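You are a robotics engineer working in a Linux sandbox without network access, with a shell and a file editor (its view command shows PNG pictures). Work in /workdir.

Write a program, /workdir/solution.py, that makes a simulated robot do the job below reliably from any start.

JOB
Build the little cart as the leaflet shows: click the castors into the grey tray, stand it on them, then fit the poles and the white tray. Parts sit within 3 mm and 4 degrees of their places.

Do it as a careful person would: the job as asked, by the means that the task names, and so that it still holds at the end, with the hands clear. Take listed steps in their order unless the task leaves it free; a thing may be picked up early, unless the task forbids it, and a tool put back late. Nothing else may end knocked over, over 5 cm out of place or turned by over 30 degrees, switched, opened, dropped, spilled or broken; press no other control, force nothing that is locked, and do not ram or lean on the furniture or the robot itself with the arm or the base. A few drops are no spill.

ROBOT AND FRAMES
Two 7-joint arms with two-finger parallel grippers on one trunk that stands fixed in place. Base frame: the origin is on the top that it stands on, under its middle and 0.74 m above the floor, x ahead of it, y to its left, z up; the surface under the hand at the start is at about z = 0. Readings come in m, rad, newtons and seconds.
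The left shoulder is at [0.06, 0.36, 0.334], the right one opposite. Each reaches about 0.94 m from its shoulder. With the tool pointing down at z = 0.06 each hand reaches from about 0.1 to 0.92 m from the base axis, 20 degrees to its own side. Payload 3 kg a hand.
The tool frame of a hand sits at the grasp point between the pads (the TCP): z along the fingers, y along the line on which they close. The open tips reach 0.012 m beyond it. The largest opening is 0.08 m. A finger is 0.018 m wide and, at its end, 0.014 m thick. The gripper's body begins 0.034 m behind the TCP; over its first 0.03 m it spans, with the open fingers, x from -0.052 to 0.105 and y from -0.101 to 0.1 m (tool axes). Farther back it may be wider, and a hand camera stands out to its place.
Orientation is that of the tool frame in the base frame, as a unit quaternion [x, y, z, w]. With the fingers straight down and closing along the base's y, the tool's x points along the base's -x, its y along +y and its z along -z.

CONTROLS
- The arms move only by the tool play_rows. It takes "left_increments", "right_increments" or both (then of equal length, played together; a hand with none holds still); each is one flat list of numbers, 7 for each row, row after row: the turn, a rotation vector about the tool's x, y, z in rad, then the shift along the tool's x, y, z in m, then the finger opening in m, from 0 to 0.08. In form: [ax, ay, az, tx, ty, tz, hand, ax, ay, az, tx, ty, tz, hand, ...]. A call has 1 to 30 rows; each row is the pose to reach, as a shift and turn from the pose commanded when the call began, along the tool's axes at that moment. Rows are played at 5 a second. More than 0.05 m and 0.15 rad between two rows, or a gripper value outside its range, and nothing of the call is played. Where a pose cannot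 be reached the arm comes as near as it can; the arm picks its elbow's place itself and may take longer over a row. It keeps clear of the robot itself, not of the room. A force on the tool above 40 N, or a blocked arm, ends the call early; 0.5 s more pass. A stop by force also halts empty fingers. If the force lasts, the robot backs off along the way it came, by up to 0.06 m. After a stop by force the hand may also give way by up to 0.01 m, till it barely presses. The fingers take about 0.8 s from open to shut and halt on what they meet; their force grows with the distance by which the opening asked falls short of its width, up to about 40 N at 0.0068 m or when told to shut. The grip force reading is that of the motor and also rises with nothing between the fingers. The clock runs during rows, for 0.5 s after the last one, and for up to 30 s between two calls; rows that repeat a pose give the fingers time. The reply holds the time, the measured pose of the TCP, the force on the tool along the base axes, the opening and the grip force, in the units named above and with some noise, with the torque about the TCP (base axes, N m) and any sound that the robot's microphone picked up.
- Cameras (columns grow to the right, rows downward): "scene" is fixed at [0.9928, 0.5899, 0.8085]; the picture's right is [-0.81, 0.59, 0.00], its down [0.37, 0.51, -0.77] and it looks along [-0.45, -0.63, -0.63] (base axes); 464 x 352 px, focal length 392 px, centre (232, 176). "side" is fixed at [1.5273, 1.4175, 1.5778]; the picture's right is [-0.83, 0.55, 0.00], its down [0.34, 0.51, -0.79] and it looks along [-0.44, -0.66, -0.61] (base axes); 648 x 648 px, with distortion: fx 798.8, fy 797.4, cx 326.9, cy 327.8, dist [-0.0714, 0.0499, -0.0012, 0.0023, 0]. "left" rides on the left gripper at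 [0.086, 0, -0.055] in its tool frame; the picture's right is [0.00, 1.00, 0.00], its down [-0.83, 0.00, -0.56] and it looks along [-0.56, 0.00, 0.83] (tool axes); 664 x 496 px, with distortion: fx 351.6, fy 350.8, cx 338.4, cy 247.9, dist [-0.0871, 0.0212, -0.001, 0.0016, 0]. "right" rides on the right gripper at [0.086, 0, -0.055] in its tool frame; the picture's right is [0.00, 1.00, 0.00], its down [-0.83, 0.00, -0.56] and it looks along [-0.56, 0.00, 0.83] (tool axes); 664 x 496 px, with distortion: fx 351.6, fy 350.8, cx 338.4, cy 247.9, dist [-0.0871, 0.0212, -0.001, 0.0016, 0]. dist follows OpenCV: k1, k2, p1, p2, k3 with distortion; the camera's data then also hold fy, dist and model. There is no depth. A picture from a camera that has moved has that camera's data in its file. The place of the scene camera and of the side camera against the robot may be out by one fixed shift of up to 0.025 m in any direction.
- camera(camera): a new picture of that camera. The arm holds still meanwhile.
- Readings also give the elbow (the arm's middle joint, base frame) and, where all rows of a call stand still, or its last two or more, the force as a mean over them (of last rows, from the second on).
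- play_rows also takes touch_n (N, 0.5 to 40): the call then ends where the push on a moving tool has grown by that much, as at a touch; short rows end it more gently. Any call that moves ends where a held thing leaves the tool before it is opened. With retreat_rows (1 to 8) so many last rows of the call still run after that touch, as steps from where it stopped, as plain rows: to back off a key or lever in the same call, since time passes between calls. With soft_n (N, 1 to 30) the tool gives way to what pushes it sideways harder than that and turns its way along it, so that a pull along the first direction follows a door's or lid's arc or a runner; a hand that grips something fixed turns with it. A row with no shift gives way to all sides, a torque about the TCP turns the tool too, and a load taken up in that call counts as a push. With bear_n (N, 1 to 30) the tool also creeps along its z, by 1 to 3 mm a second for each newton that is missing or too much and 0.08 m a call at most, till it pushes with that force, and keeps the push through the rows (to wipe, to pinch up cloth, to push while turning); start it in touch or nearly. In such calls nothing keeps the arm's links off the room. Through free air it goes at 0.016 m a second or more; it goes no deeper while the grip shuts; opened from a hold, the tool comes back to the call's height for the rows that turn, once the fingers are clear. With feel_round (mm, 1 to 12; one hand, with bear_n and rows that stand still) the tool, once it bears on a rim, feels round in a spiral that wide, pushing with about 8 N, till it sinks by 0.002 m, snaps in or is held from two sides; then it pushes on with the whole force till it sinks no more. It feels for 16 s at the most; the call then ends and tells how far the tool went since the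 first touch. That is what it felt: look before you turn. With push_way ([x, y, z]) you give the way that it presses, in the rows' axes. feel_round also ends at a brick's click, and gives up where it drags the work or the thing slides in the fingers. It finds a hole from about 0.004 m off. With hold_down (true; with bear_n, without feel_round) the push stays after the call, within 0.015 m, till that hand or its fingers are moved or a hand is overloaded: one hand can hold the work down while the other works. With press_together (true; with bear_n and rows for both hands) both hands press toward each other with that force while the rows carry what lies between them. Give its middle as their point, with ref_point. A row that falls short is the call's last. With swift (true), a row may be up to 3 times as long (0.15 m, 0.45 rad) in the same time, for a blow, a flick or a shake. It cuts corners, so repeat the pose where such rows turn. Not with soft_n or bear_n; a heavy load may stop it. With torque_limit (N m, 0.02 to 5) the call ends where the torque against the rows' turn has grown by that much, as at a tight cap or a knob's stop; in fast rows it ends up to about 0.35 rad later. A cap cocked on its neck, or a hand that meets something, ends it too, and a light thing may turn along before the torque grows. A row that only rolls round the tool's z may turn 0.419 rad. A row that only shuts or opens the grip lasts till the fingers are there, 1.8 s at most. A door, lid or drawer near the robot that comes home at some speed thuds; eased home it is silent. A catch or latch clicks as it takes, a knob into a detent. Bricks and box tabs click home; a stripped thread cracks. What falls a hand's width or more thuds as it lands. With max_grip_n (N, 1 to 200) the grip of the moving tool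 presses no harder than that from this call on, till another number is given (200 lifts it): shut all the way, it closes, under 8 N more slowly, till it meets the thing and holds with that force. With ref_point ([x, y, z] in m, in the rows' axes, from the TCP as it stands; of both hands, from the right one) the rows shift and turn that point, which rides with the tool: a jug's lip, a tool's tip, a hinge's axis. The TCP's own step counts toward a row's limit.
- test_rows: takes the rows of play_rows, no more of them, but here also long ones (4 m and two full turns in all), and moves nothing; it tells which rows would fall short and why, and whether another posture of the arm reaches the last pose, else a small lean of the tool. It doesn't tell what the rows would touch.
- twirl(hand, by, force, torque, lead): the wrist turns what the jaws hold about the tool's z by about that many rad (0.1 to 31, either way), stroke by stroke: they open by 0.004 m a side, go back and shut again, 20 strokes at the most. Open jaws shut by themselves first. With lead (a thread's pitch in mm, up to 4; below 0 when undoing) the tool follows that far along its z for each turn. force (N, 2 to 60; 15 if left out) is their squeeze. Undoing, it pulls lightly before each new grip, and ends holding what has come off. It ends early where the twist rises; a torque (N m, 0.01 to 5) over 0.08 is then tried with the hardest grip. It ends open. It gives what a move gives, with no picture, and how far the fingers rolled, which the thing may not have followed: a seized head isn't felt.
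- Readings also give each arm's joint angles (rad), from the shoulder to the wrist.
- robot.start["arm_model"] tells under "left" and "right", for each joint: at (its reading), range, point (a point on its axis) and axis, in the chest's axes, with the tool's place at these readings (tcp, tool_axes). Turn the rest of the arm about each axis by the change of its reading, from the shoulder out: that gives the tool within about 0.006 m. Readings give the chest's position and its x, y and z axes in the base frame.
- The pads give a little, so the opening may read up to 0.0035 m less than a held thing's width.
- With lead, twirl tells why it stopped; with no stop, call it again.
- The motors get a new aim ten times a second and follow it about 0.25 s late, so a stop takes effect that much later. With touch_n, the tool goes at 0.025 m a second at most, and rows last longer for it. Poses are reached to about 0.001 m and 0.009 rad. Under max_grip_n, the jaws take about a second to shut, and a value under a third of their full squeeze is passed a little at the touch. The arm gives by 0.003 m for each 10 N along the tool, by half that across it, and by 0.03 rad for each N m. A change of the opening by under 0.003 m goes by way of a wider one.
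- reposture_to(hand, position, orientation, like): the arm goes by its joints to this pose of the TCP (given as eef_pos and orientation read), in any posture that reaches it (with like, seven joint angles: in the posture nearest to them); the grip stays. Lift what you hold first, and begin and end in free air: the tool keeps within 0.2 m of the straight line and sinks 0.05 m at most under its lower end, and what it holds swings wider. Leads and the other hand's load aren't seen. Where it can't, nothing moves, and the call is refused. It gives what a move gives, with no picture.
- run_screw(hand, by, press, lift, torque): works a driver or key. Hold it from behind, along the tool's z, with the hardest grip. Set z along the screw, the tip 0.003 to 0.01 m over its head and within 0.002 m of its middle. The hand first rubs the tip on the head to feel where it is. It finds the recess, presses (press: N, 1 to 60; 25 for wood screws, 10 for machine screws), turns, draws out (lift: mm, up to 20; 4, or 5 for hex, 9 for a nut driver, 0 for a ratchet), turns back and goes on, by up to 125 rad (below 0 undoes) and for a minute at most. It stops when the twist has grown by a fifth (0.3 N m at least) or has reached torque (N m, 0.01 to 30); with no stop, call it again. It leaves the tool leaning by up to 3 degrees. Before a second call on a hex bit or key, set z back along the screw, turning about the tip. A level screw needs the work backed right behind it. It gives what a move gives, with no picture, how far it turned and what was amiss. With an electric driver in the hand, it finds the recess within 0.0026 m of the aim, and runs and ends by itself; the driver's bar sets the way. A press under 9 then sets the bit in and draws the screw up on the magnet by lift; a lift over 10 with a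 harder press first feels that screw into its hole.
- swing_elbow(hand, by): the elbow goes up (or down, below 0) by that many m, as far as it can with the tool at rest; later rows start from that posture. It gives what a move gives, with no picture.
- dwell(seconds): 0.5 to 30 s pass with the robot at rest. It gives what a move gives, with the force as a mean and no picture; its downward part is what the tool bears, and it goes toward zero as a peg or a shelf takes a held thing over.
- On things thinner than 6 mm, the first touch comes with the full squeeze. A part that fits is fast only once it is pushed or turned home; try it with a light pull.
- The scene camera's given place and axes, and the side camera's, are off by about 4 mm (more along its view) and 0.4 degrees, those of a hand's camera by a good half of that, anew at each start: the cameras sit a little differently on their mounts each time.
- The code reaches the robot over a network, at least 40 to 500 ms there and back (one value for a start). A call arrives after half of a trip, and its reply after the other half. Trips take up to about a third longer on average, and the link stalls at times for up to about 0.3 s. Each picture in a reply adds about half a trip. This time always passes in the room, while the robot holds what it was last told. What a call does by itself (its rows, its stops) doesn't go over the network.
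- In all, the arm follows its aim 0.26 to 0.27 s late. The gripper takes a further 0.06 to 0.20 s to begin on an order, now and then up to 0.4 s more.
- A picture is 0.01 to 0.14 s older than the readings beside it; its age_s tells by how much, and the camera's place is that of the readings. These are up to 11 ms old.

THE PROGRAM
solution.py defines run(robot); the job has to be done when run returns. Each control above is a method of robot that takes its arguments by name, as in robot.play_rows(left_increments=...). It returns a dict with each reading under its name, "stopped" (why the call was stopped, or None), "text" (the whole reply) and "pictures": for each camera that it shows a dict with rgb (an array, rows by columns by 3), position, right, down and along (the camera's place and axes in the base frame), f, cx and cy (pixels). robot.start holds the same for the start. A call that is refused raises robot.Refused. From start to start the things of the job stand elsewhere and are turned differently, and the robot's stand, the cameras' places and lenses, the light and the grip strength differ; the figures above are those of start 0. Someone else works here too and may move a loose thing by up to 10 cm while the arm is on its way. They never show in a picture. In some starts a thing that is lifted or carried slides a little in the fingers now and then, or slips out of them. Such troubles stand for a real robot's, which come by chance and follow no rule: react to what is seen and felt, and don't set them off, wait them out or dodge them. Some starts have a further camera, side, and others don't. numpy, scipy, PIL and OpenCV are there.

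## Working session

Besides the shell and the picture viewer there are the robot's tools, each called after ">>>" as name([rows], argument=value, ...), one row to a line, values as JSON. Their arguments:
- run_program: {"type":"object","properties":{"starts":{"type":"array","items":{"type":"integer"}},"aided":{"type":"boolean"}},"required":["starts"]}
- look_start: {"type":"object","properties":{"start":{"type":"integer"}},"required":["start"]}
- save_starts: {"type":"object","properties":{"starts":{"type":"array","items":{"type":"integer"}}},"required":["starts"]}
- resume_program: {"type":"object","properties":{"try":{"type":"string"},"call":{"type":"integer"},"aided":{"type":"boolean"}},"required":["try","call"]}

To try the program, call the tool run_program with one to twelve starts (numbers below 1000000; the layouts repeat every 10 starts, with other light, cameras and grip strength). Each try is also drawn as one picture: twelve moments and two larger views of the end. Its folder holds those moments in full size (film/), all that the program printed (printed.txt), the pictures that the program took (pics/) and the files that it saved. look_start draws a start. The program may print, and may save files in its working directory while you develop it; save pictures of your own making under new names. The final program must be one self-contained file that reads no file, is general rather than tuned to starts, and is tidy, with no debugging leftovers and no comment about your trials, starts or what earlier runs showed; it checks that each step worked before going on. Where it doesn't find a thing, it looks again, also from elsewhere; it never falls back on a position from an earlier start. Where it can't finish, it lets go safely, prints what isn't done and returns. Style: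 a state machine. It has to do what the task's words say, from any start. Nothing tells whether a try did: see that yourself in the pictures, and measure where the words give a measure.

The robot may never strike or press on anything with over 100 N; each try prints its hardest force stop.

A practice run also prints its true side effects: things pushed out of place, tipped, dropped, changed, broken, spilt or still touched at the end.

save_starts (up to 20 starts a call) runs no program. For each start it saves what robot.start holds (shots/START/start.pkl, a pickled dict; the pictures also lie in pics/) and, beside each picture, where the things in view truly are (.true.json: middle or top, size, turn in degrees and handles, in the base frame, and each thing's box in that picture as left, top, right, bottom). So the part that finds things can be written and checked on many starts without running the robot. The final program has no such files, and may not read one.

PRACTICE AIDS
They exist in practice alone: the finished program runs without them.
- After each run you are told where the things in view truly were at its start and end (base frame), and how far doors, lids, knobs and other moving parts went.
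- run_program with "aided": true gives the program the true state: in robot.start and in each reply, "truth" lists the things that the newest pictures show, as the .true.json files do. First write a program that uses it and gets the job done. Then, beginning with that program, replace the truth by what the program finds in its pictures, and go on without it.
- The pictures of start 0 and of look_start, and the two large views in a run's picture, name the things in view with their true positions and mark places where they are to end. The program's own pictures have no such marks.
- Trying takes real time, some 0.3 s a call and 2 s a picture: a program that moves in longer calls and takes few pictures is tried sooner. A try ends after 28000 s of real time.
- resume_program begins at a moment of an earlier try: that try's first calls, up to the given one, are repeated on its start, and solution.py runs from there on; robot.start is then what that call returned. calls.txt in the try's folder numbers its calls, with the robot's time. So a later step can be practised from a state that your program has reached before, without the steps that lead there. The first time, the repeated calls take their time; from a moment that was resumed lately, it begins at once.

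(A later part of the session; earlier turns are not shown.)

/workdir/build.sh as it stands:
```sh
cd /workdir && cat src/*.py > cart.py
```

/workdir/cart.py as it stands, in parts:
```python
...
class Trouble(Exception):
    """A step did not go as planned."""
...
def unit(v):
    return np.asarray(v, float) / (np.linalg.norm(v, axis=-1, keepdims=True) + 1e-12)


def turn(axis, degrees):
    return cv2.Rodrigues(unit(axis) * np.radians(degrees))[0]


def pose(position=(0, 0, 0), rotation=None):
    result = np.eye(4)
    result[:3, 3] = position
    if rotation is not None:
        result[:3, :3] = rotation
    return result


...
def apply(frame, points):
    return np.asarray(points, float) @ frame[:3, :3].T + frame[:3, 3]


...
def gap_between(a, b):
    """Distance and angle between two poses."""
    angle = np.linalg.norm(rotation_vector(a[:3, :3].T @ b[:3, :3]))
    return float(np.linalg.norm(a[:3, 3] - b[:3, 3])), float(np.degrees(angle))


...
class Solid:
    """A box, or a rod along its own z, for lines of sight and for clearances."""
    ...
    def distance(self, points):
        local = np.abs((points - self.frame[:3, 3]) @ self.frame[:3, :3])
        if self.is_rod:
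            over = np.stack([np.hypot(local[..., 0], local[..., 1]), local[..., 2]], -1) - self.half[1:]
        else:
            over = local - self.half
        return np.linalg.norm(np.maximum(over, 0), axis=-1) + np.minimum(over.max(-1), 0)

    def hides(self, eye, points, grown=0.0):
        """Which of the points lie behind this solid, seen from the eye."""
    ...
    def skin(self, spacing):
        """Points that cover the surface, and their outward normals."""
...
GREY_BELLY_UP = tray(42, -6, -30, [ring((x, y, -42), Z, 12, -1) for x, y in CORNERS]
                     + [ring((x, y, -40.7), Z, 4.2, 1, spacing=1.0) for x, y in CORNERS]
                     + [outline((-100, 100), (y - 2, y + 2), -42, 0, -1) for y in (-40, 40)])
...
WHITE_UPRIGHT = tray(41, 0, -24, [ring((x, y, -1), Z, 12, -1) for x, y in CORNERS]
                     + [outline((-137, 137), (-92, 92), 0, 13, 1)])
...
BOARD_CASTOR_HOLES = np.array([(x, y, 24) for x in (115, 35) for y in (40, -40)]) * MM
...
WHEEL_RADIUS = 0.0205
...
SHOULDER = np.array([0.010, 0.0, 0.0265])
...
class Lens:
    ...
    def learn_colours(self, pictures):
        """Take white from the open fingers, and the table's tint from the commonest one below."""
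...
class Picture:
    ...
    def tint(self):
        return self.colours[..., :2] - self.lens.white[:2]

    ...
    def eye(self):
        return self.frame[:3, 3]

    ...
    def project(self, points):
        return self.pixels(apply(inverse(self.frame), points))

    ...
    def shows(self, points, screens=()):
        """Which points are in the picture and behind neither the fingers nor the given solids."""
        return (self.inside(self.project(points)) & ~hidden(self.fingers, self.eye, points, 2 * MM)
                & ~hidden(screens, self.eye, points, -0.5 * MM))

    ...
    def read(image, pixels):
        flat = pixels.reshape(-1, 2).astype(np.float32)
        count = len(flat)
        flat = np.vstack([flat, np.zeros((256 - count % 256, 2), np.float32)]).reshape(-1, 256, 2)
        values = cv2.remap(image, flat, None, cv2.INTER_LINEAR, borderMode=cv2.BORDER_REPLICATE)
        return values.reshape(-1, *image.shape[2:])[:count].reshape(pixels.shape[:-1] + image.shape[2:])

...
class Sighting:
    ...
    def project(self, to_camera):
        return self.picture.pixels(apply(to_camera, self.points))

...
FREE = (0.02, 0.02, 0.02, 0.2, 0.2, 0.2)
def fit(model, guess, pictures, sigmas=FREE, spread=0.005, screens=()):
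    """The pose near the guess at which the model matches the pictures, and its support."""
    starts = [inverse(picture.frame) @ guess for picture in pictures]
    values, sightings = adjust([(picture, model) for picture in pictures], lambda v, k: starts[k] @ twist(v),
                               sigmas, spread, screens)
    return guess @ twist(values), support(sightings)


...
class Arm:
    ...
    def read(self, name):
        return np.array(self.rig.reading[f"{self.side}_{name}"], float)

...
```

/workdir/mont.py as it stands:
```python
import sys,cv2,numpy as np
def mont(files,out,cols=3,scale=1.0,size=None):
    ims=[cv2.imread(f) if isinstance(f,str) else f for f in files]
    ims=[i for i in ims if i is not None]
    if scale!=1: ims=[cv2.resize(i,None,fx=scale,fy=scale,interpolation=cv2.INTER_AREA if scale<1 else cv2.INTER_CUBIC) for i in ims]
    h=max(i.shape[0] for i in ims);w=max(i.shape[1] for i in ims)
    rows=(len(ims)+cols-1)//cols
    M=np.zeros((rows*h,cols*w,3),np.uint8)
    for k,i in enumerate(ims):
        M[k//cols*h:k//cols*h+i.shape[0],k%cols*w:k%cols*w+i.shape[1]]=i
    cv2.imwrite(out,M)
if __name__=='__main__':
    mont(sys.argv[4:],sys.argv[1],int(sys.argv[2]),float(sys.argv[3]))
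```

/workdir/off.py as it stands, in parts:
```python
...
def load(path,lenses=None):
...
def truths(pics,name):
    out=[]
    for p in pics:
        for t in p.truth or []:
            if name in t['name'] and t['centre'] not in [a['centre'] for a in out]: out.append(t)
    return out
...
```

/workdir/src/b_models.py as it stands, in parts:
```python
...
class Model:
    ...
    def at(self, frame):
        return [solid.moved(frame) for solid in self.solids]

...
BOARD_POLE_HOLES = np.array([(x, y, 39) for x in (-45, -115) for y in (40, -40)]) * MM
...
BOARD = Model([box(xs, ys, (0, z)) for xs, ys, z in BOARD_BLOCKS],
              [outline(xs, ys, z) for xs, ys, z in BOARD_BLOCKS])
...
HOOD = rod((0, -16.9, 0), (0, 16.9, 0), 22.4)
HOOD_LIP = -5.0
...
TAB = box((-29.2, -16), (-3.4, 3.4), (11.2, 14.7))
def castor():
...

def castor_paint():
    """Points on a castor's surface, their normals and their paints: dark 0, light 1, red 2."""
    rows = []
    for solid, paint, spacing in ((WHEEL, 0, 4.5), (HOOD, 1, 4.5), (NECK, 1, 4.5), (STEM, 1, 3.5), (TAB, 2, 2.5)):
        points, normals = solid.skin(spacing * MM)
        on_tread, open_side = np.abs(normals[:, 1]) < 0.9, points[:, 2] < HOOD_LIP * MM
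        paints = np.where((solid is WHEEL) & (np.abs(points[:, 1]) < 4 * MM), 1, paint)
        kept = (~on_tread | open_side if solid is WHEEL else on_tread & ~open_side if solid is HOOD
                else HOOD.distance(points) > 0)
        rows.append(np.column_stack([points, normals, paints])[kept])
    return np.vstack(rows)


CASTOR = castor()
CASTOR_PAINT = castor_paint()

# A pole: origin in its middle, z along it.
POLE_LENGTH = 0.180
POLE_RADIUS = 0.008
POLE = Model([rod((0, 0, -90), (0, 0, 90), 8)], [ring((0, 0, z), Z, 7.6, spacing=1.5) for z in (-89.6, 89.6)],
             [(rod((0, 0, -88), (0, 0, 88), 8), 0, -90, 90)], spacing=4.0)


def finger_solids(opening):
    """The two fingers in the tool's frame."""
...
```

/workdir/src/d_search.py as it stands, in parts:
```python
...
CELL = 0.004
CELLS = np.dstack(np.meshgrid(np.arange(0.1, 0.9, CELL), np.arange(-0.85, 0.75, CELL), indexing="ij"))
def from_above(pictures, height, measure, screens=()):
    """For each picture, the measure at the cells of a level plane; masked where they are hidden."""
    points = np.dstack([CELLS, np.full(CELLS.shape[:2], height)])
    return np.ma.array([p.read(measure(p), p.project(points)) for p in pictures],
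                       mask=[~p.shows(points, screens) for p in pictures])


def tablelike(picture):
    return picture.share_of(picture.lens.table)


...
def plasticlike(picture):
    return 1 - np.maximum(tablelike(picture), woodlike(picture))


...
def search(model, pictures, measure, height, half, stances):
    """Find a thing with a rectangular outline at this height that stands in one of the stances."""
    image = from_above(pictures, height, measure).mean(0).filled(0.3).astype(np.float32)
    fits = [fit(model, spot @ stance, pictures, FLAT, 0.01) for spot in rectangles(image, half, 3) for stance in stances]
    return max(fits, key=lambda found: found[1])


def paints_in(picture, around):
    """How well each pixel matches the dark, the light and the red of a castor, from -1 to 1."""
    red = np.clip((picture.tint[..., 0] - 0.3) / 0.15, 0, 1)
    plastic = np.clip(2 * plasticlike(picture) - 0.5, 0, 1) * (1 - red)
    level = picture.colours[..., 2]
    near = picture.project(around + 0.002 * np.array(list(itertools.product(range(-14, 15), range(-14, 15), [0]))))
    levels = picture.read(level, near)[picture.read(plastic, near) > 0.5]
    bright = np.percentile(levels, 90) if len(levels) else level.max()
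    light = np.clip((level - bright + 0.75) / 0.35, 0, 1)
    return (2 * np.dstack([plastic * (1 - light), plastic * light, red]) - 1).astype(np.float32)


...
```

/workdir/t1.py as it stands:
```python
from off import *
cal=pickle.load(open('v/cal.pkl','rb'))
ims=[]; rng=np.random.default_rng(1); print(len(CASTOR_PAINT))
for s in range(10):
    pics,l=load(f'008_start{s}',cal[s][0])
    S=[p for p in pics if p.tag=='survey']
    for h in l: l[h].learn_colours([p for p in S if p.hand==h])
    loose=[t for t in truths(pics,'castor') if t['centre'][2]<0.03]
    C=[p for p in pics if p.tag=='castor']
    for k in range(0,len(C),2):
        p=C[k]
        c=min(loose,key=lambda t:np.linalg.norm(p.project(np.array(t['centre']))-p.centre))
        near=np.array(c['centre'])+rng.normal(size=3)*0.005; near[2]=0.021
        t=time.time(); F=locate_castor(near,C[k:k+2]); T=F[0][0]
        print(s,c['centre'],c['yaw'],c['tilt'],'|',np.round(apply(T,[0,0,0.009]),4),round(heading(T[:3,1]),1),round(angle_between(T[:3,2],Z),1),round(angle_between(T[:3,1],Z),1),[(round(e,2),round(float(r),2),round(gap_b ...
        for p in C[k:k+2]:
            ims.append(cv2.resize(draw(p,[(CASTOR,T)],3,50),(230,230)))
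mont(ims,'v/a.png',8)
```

View /workdir/v/a.png

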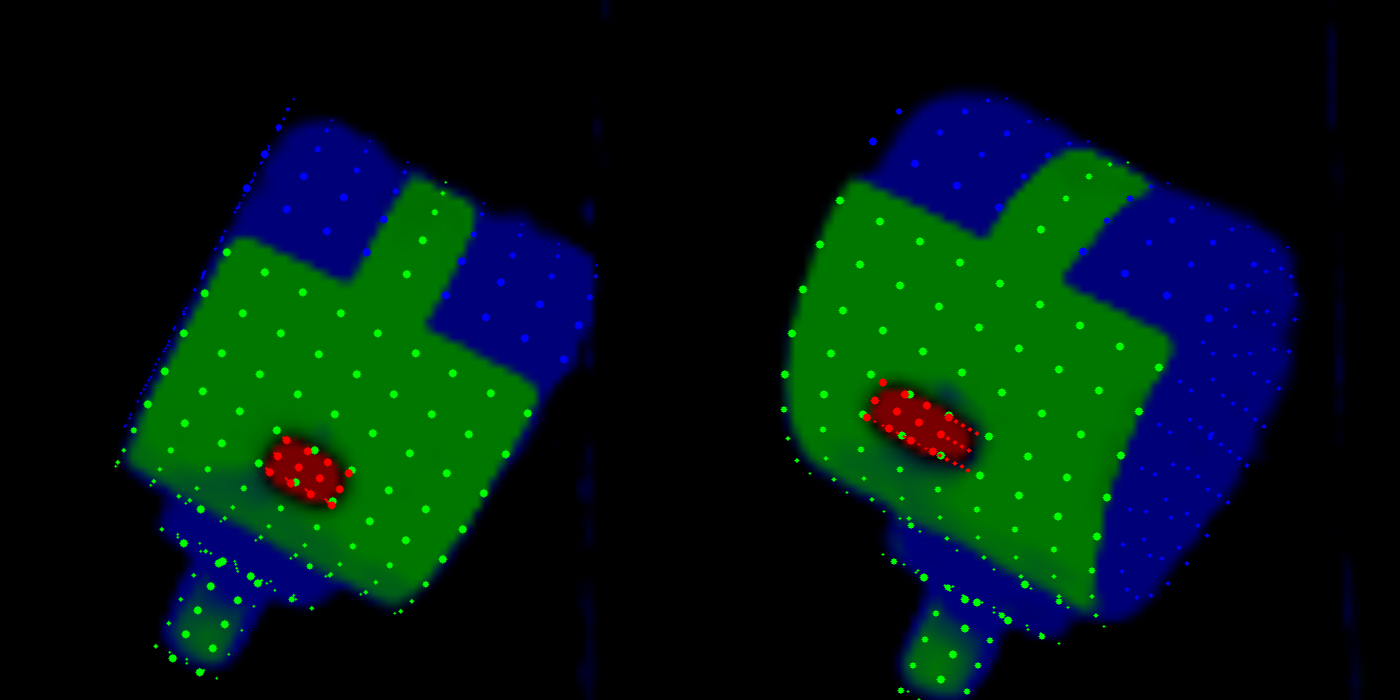

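```bash
cd /workdir; python - <<'E'
s=open('src/b_models.py').read()
a=s.index('def castor_paint'); b=s.index('CASTOR = castor()')
s=s[:a]+'''def castor_paint():
    """Rows of point, normal and paint on a castor: 0 is dark, 1 light, 2 either of them, 3 red."""
    def painted(solid, paint, spacing, keep):
        points, normals = solid.skin(spacing * MM)
        return np.column_stack([points, normals, np.full(len(points), paint)])[keep(points, np.abs(normals[:, 1]) > 0.9)]

    def tread(points, on_end):
        return ~on_end & (points[:, 2] < (HOOD_LIP - 1) * MM)

    def outside(points, _):
        return HOOD.distance(points) > 0

    return np.vstack([
        painted(rod((0, -15.6, 0), (0, -6.8, 0), 20), 0, 4.5, tread),
        painted(rod((0, 6.8, 0), (0, 15.6, 0), 20), 0, 4.5, tread),
        painted(rod((0, -2, 0), (0, 2, 0), 19.5), 1, 4.5, tread),
        painted(rod((0, -17.5, 0), (0, 17.5, 0), 19.5), 0, 4.5, lambda _, on_end: on_end),
        painted(rod((0, -15, 0), (0, 15, 0), 22), 1, 4.5, lambda p, on_end: ~on_end & (p[:, 2] > (HOOD_LIP + 1) * MM)),
        painted(rod((10, 0, 10), (10, 0, 25.5), 9), 2, 4.5, outside),
        painted(rod((10, 0, 28), (10, 0, 37), 3), 2, 3.0, outside),
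        painted(box((-28.5, -20), (-2.4, 2.4), (12, 14)), 3, 2.5, outside)])


'''+s[b:]
open('src/b_models.py','w').write(s)
s=open('src/d_search.py').read()
a=s.index('def paints_in')
s=s[:a]+'''def paints_in(picture, around, screens):
    """How well each pixel near a point matches each of a castor's paints; 0 where a screen is in the way."""
    red = np.clip((picture.tint[..., 0] - 0.3) / 0.15, 0, 1)
    plastic = np.clip(2 * plasticlike(picture) - 0.5, 0, 1) * (1 - red)
    level = picture.colours[..., 2]
    patch = around + np.array(list(itertools.product(np.arange(-0.06, 0.06, 0.002), repeat=2))) @ picture.frame.T[:2, :3]
    pixels, open_to_view = picture.project(patch), picture.shows(patch, screens)
    own = pixels[open_to_view & (np.linalg.norm(patch - around, axis=1) < 0.028)]
    levels = picture.read(level, own)[picture.read(plastic, own) > 0.5]
    light = np.clip((level - np.percentile(levels if len(levels) else level, 90) + 0.75) / 0.35, 0, 1)
    paints = 2 * np.dstack([plastic * (1 - light), plastic * light - 3 * red, plastic, red]).astype(np.float32) - 1
    for pixel in pixels[~open_to_view].astype(int):
        cv2.circle(paints, tuple(pixel), 4, (0, 0, 0, 0), -1)
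    return paints


def castor_likeness(rotations, centres, views):
    """How well castors at these poses match the colours of the pictures; 1 at best."""
    points, normals, kinds = CASTOR_PAINT[:, :3], CASTOR_PAINT[:, 3:6], CASTOR_PAINT[:, 6].astype(int)
    total = 0
    for picture, paints in views:
        eyes = np.einsum("fij,fi->fj", rotations, picture.eye - centres)[:, None]
        facing = np.maximum(unit(eyes)[:, 0] @ normals.T, 0)
        facing[:, kinds >= 2] *= ~HOOD.hides(eyes, points[kinds >= 2])
        facing[:, kinds == 1] *= ~TAB.hides(eyes, points[kinds == 1], 1.5 * MM)
        pixels = picture.project(points @ rotations.transpose(0, 2, 1) + centres[:, None])
        total += (picture.read(paints, pixels)[:, np.arange(len(kinds)), kinds] * facing).sum(1) / facing.sum(1)
    return total / len(views)


def locate_castor(near, pictures, screens=()):
    """The pose of a castor that lies anyhow near a point, and how sure that is.

    Poses from all round climb toward a better match of colours; the best are fitted to the edges.
    """
    views = [(picture, paints_in(picture, near, screens)) for picture in pictures]
    random = np.random.default_rng(0)
    rotations = Rotation.from_quat(random.normal(size=(1500, 4))).as_matrix()
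    centres = near + random.normal(size=(1500, 3)) * (0.006, 0.006, 0.002)
    scores = castor_likeness(rotations, centres, views)
    for count, size in zip(np.geomspace(700, 20, 50).astype(int), np.geomspace(1, 0.25, 50)):
        kept = np.argsort(-scores)[:count]
        rotations, centres, scores = rotations[kept], centres[kept], scores[kept]
        turned = rotations @ Rotation.from_rotvec(random.normal(size=(count, 3)) * 0.2 * size).as_matrix()
        moved = centres + random.normal(size=(count, 3)) * 0.004 * size
        tried = castor_likeness(turned, moved, views)
        better = tried > scores
        rotations[better], centres[better], scores[better] = turned[better], moved[better], tried[better]
    found = []
    for k, flip in itertools.product(np.argsort(-scores)[:4], (np.eye(3), turn(Z, 180))):
        frame, edges = fit(CASTOR, pose(centres[k], rotations[k] @ flip), pictures, FREE, 0.002, screens)
        found.append((frame, edges, castor_likeness(frame[None, :3, :3], frame[None, :3, 3], views)[0]))
    return sorted(found, key=lambda result: -result[1] - result[2])


'''
open('src/d_search.py','w').write(s)
s=open('t1.py').read()
s=s.replace("t=time.time(); F=locate_castor(near,C[k:k+2])","B=cal[s][3]; scr=[q for h in BOARD_POLE_HOLES for q in POLE.at(pose(apply(B,h)+0.06*Z))]+BOARD.at(B)\n        t=time.time(); F=locate_castor(near,C[k:k+2],scr)").replace("3,50)","3,50,screens=scr)").replace("for f,e,r in F]","for f,e,r in F[::2]]")
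open('t1.py','w').write(s)
E
python t1.py
```

```text
464
0 [0.566, -0.53, 0.021] -118.0 93 | [ 0.5651 -0.5305  0.022 ] 62.1 85.3 90.7 [(0.87, 0.89, 0), (0.87, 0.89, 0), (0.74, 0.59, 180), (0.74, 0.59, 180)] 7.4
1 [0.709, -0.186, 0.021] -6.0 101 | [ 0.7099 -0.1861  0.0219] 174.0 77.8 90.2 [(0.76, 0.93, 0), (0.6, 0.78, 12), (0.35, 0.77, 21), (0.32, 0.57, 171)] 7.0
1 [0.319, -0.521, 0.021] 83.0 93 | [ 0.3197 -0.5208  0.0212] -96.6 85.9 89.9 [(0.78, 0.87, 0), (0.77, 0.87, 0), (0.71, 0.63, 180), (0.71, 0.63, 180)] 6.9
3 [0.328, -0.358, 0.016] -99.0 45 | [ 0.3278 -0.3578  0.0166] 81.1 134.7 90.8 [(0.79, 0.87, 0), (0.79, 0.87, 0), (0.73, 0.57, 180), (0.72, 0.57, 180)] 6.1
3 [0.547, -0.617, 0.021] -146.0 93 | [ 0.5467 -0.6168  0.022 ] 33.5 85.9 90.8 [(0.84, 0.89, 0), (0.84, 0.89, 0), (0.79, 0.41, 180), (0.78, 0.41, 180)] 6.5
5 [0.694, -0.425, 0.021] 179.0 93 | [ 0.6934 -0.4254  0.0213] -1.3 86.7 89.4 [(0.73, 0.86, 0), (0.68, 0.54, 180), (0.65, 0.54, 180), (0.23, 0.61, 159)] 6.1
5 [0.445, -0.504, 0.022] -2.0 29 | [ 0.4449 -0.5042  0.0237] 178.1 153.4 89.3 [(0.81, 0.77, 0), (0.8, 0.77, 0), (0.77, 0.48, 180), (0.76, 0.48, 180)] 6.3
6 [0.365, -0.616, 0.021] 133.0 93 | [ 0.3642 -0.6169  0.023 ] -46.9 85.4 89.3 [(0.8, 0.9, 0), (0.79, 0.9, 0), (0.77, 0.5, 180), (0.77, 0.5, 180)] 6.8
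7 [0.571, -0.332, 0.021] 82.0 101 | [ 0.5716 -0.3323  0.0227] -97.7 81.7 89.4 [(0.64, 0.88, 0), (0.5, 0.56, 14), (0.41, 0.54, 12), (0.38, 0.52, 180)] 6.9
7 [0.449, -0.553, 0.022] -5.0 28 | [ 0.4485 -0.553   0.0252] 175.0 152.0 89.4 [(0.81, 0.54, 0), (0.81, 0.54, 0), (0.73, 0.4, 180), (0.76, 0.3, 180)] 7.0
8 [0.559, -0.554, 0.021] -120.0 93 | [ 0.558  -0.5527  0.023 ] 60.5 79.7 91.0 [(0.77, 0.62, 0), (0.48, 0.35, 177), (0.36, 0.33, 147), (0.34, 0.26, 141)] 6.5
9 [0.366, -0.599, 0.021] 131.0 101 | [ 0.3666 -0.5982  0.025 ] -48.3 78.2 88.9 [(0.68, 0.88, 0), (0.67, 0.86, 2), (0.65, 0.57, 180), (0.65, 0.56, 179)] 6.6
```

View /workdir/v/a.png

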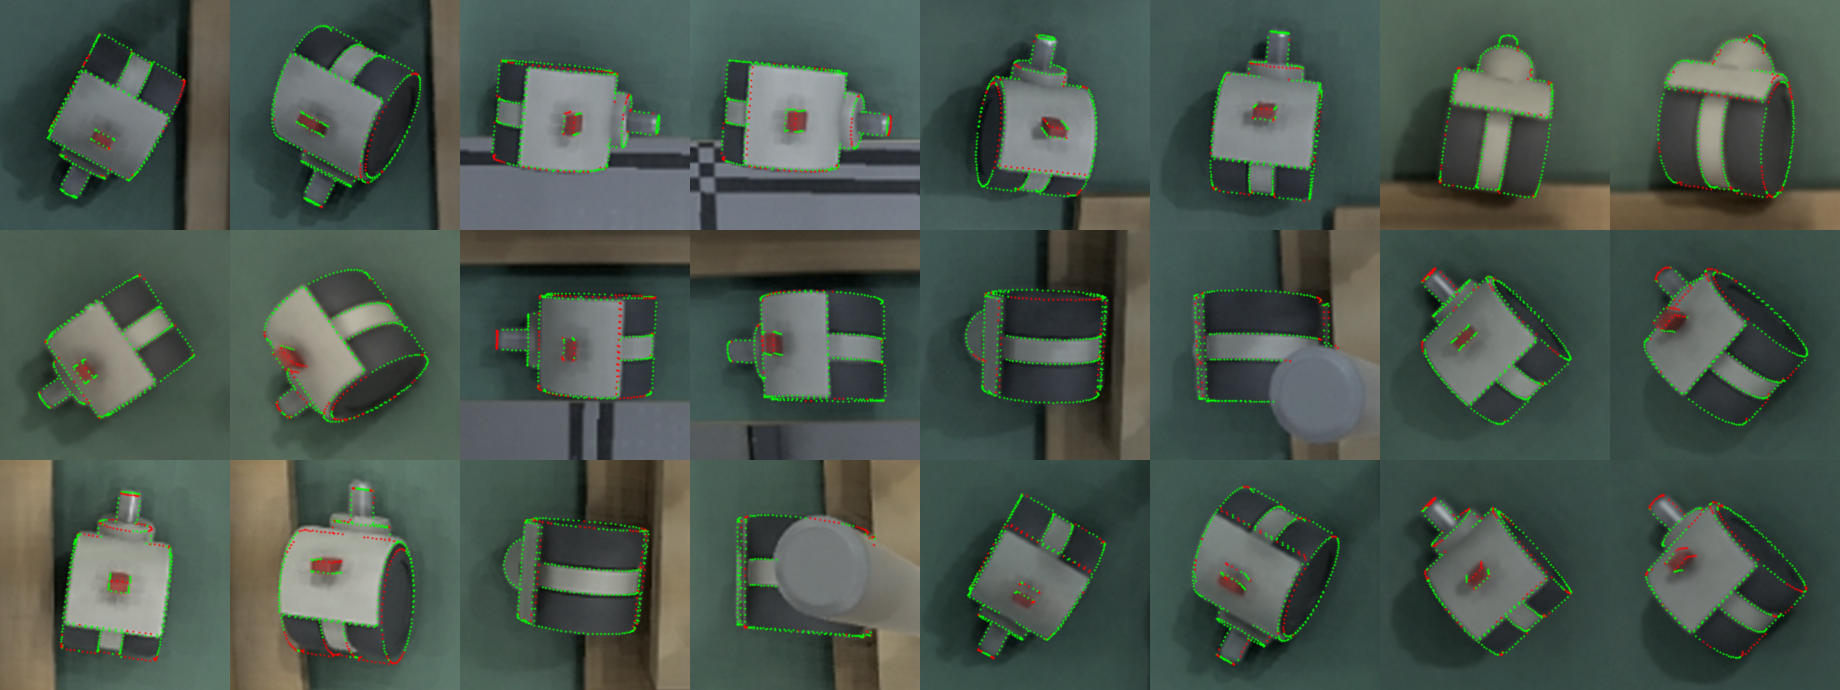

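```bash
cd /workdir
python - <<'E'
s=open('src/d_search.py').read()
a=s.index('    for count, size in zip(np.geomspace(700')
s=s[:a]+'''    for survivors, size in zip(np.geomspace(700, 6, 50).astype(int), np.geomspace(1, 0.25, 50)):
        count = max(survivors, 120)
        kept = np.resize(np.argsort(-scores)[:survivors], count)
        rotations, centres, scores = rotations[kept], centres[kept], scores[kept]
        turned = rotations @ Rotation.from_rotvec(random.normal(size=(count, 3)) * 0.2 * size).as_matrix()
        turned[random.random(count) < 0.1] *= (-1, -1, 1)
        moved = centres + random.normal(size=(count, 3)) * 0.004 * size
        tried = castor_likeness(turned, moved, views)
        better = tried > scores
        rotations[better], centres[better], scores[better] = turned[better], moved[better], tried[better]
    found = []
    for k in np.argsort(-scores)[:4]:
        frame, edges = fit(CASTOR, pose(centres[k], rotations[k]), pictures, FREE, 0.002, screens)
        found.append((frame, (edges + castor_likeness(frame[None, :3, :3], frame[None, :3, 3], views)[0]) / 2))
    return max(found, key=lambda result: result[1])


'''
open('src/d_search.py','w').write(s)
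s=open('t1.py').read()
s=s.replace("T=F[0][0]","T=F[0]").replace("[(round(e,2),round(float(r),2),round(gap_between(T,f)[1])) for f,e,r in F[::2]]","round(F[1],2),round(locate_castor(near+[0.0,0.0,0],C[k:k+1],scr)[1],2),round(locate_castor(np.array([0.5,-0.1,0.05]),S[:1],scr)[1],2)")
open('t1.py','w').write(s)
E
python t1.py
```

```text
464
0 [0.566, -0.53, 0.021] -118.0 93 | [ 0.5651 -0.5305  0.022 ] 62.1 85.3 90.8 0.88 0.87 0.56 9.4
1 [0.709, -0.186, 0.021] -6.0 101 | [ 0.7099 -0.1861  0.0216] 174.1 77.9 90.2 0.84 0.52 0.53 9.6
1 [0.319, -0.521, 0.021] 83.0 93 | [ 0.3197 -0.5208  0.0211] -96.6 85.9 89.9 0.82 0.79 0.53 8.5
3 [0.328, -0.358, 0.016] -99.0 45 | [ 0.3278 -0.3578  0.0166] 81.1 134.7 90.8 0.83 0.88 0.54 10.4
3 [0.547, -0.617, 0.021] -146.0 93 | [ 0.5467 -0.6168  0.0219] 33.6 85.9 90.7 0.86 0.91 0.54 10.6
5 [0.694, -0.425, 0.021] 179.0 93 | [ 0.6934 -0.4254  0.0212] -1.2 86.8 89.4 0.8 0.6 0.55 9.7
5 [0.445, -0.504, 0.022] -2.0 29 | [ 0.445  -0.5044  0.0244] 178.3 152.0 89.5 0.79 0.84 0.55 10.7
6 [0.365, -0.616, 0.021] 133.0 93 | [ 0.3642 -0.6169  0.023 ] -46.8 85.4 89.3 0.85 0.88 0.56 10.4
7 [0.571, -0.332, 0.021] 82.0 101 | [ 0.5702 -0.3322  0.0231] -97.4 78.4 89.2 0.85 0.87 0.55 10.3
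7 [0.449, -0.553, 0.022] -5.0 28 | [ 0.4485 -0.553   0.0252] 174.9 152.0 89.4 0.67 0.84 0.55 11.8
8 [0.559, -0.554, 0.021] -120.0 93 | [ 0.5584 -0.5529  0.0224] 60.5 85.5 90.9 0.87 0.88 0.6 12.7
9 [0.366, -0.599, 0.021] 131.0 101 | [ 0.3665 -0.5979  0.0253] -48.4 78.2 89.1 0.77 0.67 0.58 12.1
```

```bash
cd /workdir; python - <<'E'
s=open('src/d_search.py').read()
s=s.replace('''    for pixel in pixels[~open_to_view].astype(int):
''','''    beside = pixels[open_to_view & (np.linalg.norm(patch - around, axis=1) > 0.04)]
    paints -= (picture.read(paints, beside) + 1).clip(0).sum(0) / max(2 * len(beside), 1)
    for pixel in pixels[~open_to_view].astype(int):
''')
s=s.replace('''    """How well each pixel near a point matches each of a castor's paints; 0 where a screen is in the way."""''',
'''    """How much better than its surroundings each pixel near a point matches each of a castor's paints."""''')
a=s.index('    found = []\n    for k in np.argsort(-scores)[:4]')
s=s[:a]+'''    fits = [fit(CASTOR, pose(centres[k], rotations[k]), pictures, FREE, 0.002, screens) for k in np.argsort(-scores)[:4]]
    return max(fits, key=lambda f: f[1] + castor_likeness(f[0][None, :3, :3], f[0][None, :3, 3], views)[0])


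def table_top(pictures):
    """The cells that belong to the table, what stands on it included."""
    green = (from_above(pictures, 0.0, tablelike).max(0).filled(0) > 0.6).astype(np.uint8)
    green = cv2.morphologyEx(green, cv2.MORPH_OPEN, np.ones((4, 4)))
    count, labels, sizes, _ = cv2.connectedComponentsWithStats(green)
    large = np.isin(labels, [k for k in range(1, count) if sizes[k, cv2.CC_STAT_AREA] * CELL ** 2 > 0.01])
    if not large.any():
        raise Trouble("the table top does not show")
    return cv2.fillConvexPoly(np.zeros_like(green), cv2.convexHull(cv2.findNonZero(large.astype(np.uint8))), 1)


def unexplained(pictures, table, solids):
    """The patches of the table that are covered by something other than these solids, as lists of places."""
    points, layers = np.dstack([CELLS, np.full(CELLS.shape[:2], WHEEL_RADIUS)]), []
    table = cv2.erode(table, np.ones((3, 3))).astype(np.float32)
    grown = [Solid(solid.frame, solid.half + 0.004, solid.is_rod) for solid in solids]
    for p in pictures:
        behind = p.eye + (points - p.eye) * p.eye[2] / (p.eye[2] - WHEEL_RADIUS)
        shown = p.read(table, (behind[..., 1::-1] - CELLS[0, 0, ::-1]) / CELL) > 0.9
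        shown[shown] = p.shows(behind[shown], grown)
        layers.append(np.ma.array(1 - p.read(tablelike(p), p.project(points)), mask=~shown))
    covered = (np.ma.array(layers).mean(0).filled(0) > 0.55).astype(np.uint8)
    count, labels = cv2.connectedComponents(cv2.morphologyEx(covered, cv2.MORPH_OPEN, np.ones((2, 2)), anchor=(0, 0)))
    return [CELLS[labels == k] for k in range(1, count) if (labels == k).sum() * CELL ** 2 > 0.0002]


'''
open('src/d_search.py','w').write(s)
E
cat > t2.py <<'E'
from off import *
cal=pickle.load(open('v/cal.pkl','rb'))
ims=[]
for s in range(10):
    pics,l=load(f'008_start{s}',cal[s][0]); _,G,W,B=cal[s]
    S=[p for p in pics if p.tag=='survey']
    for h in l: l[h].learn_colours([p for p in S if p.hand==h])
    t=time.time(); table=table_top(S)
    sol=GREY_BELLY_UP.at(G)+WHITE_UPRIGHT.at(W)+BOARD.at(B); sups=[]
    for h in BOARD_POLE_HOLES:
        T,sup=fit(POLE,B@pose(h+0.06*Z),S,(0.002,0.002,0.002,0.02,0.02,1e-4),0.003,BOARD.at(B)); sups.append(round(sup,2)); sol+=POLE.at(T)
    scr=list(sol)
    for h in BOARD_CASTOR_HOLES:
        T,sup=fit(CASTOR,B@pose(h+0.001*Z,turn(X,180))@pose(-SHOULDER),S,(0.002,0.002,0.002,0.03,0.03,0.1),0.003,scr); sups.append((round(sup,2),round(T[2,3],4)))
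        if sup>0.5: sol+=CASTOR.at(T)
    U=unexplained(S,table,sol)
    c=CELLS[table>0]; print(s,c.min(0),c.max(0),sups,round(time.time()-t,1))
    print('    ',[(u.mean(0).round(3).tolist(),round(len(u)*CELL**2*1e4,1)) for u in U],[t['centre'][:2] for t in truths(pics,'castor') if t['centre'][2]<0.03])
    im=np.dstack([table*80]*3)
    for u in U:
        ij=np.round((u-CELLS[0,0])/CELL).astype(int); im[ij[:,0],ij[:,1]]=255
    ims.append(im)
mont(ims,'v/a.png',4)
E
python t2.py
```

```text
0 [ 0.252 -0.69 ] [0.724 0.51 ] [0.85, 0.81, 0.78, 0.91, (0.73, np.float64(0.0517)), (0.73, np.float64(0.0531)), (0.78, np.float64(0.0521)), (0.28, np.float64(0.0524))] 5.0
     [([0.27, -0.08], 34.9), ([0.557, -0.531], 19.2)] [[0.566, -0.53]]
1 [ 0.252 -0.69 ] [0.724 0.51 ] [0.76, 0.81, 0.79, 0.91, (0.25, np.float64(0.052)), (0.75, np.float64(0.0528)), (0.21, np.float64(0.0515)), (0.78, np.float64(0.0527))] 5.6
     [([0.272, 0.029], 31.5), ([0.319, -0.525], 17.8), ([0.699, -0.194], 12.2)] [[0.709, -0.186], [0.319, -0.521]]
2 [ 0.252 -0.69 ] [0.728 0.51 ] [0.71, 0.75, 0.58, 0.83, (0.66, np.float64(0.0521)), (0.69, np.float64(0.0537)), (0.67, np.float64(0.0527)), (0.75, np.float64(0.0528))] 6.2
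     [([0.278, -0.107], 71.4), ([0.71, -0.228], 8.3), ([0.71, -0.126], 2.2)] []
3 [ 0.252 -0.69 ] [0.724 0.51 ] [0.68, 0.83, 0.71, 0.85, (0.23, np.float64(0.0519)), (0.68, np.float64(0.0527)), (0.26, np.float64(0.0522)), (0.66, np.float64(0.0526))] 6.0
     [([0.325, -0.363], 22.1), ([0.538, -0.617], 18.4)] [[0.328, -0.358], [0.547, -0.617]]
4 [ 0.248 -0.69 ] [0.724 0.51 ] [0.75, 0.78, 0.76, 0.83, (0.67, np.float64(0.052)), (0.66, np.float64(0.0525)), (0.73, np.float64(0.0523)), (0.74, np.float64(0.0529))] 5.7
     [([0.281, -0.021], 163.2)] []
5 [ 0.248 -0.69 ] [0.724 0.51 ] [0.83, 0.77, 0.81, 0.88, (0.24, np.float64(0.0522)), (0.71, np.float64(0.0525)), (0.8, np.float64(0.0531)), (0.3, np.float64(0.0518))] 5.4
     [([0.271, -0.079], 112.8), ([0.438, -0.517], 8.6), ([0.689, -0.423], 19.7)] [[0.694, -0.425], [0.445, -0.504]]
6 [ 0.248 -0.69 ] [0.724 0.51 ] [0.82, 0.76, 0.77, 0.83, (0.65, np.float64(0.0524)), (0.68, np.float64(0.0537)), (0.77, np.float64(0.0522)), (0.26, np.float64(0.0515))] 5.5
     [([0.267, -0.035], 37.3), ([0.364, -0.618], 18.7)] [[0.365, -0.616]]
7 [ 0.248 -0.738] [0.724 0.458] [0.66, 0.96, 0.8, 0.83, (0.23, np.float64(0.0523)), (0.73, np.float64(0.053)), (0.24, np.float64(0.0517)), (0.82, np.float64(0.0531))] 5.6
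     [([0.276, -0.073], 107.5), ([0.441, -0.566], 8.3), ([0.571, -0.335], 21.6)] [[0.571, -0.332], [0.449, -0.553]]
8 [ 0.252 -0.69 ] [0.724 0.51 ] [0.84, 0.72, 0.81, 0.87, (0.7, np.float64(0.0515)), (0.74, np.float64(0.053)), (0.23, np.float64(0.0517)), (0.77, np.float64(0.053))] 5.2
     [([0.288, -0.005], 211.4), ([0.551, -0.555], 17.9)] [[0.559, -0.554]]
9 [ 0.248 -0.69 ] [0.728 0.51 ] [0.78, 0.74, 0.71, 0.74, (0.67, np.float64(0.0526)), (0.64, np.float64(0.0524)), (0.2, np.float64(0.0513)), (0.71, np.float64(0.0526))] 4.8
     [([0.273, -0.065], 113.6), ([0.365, -0.6], 19.4), ([0.71, -0.218], 4.8)] [[0.366, -0.599]]
```

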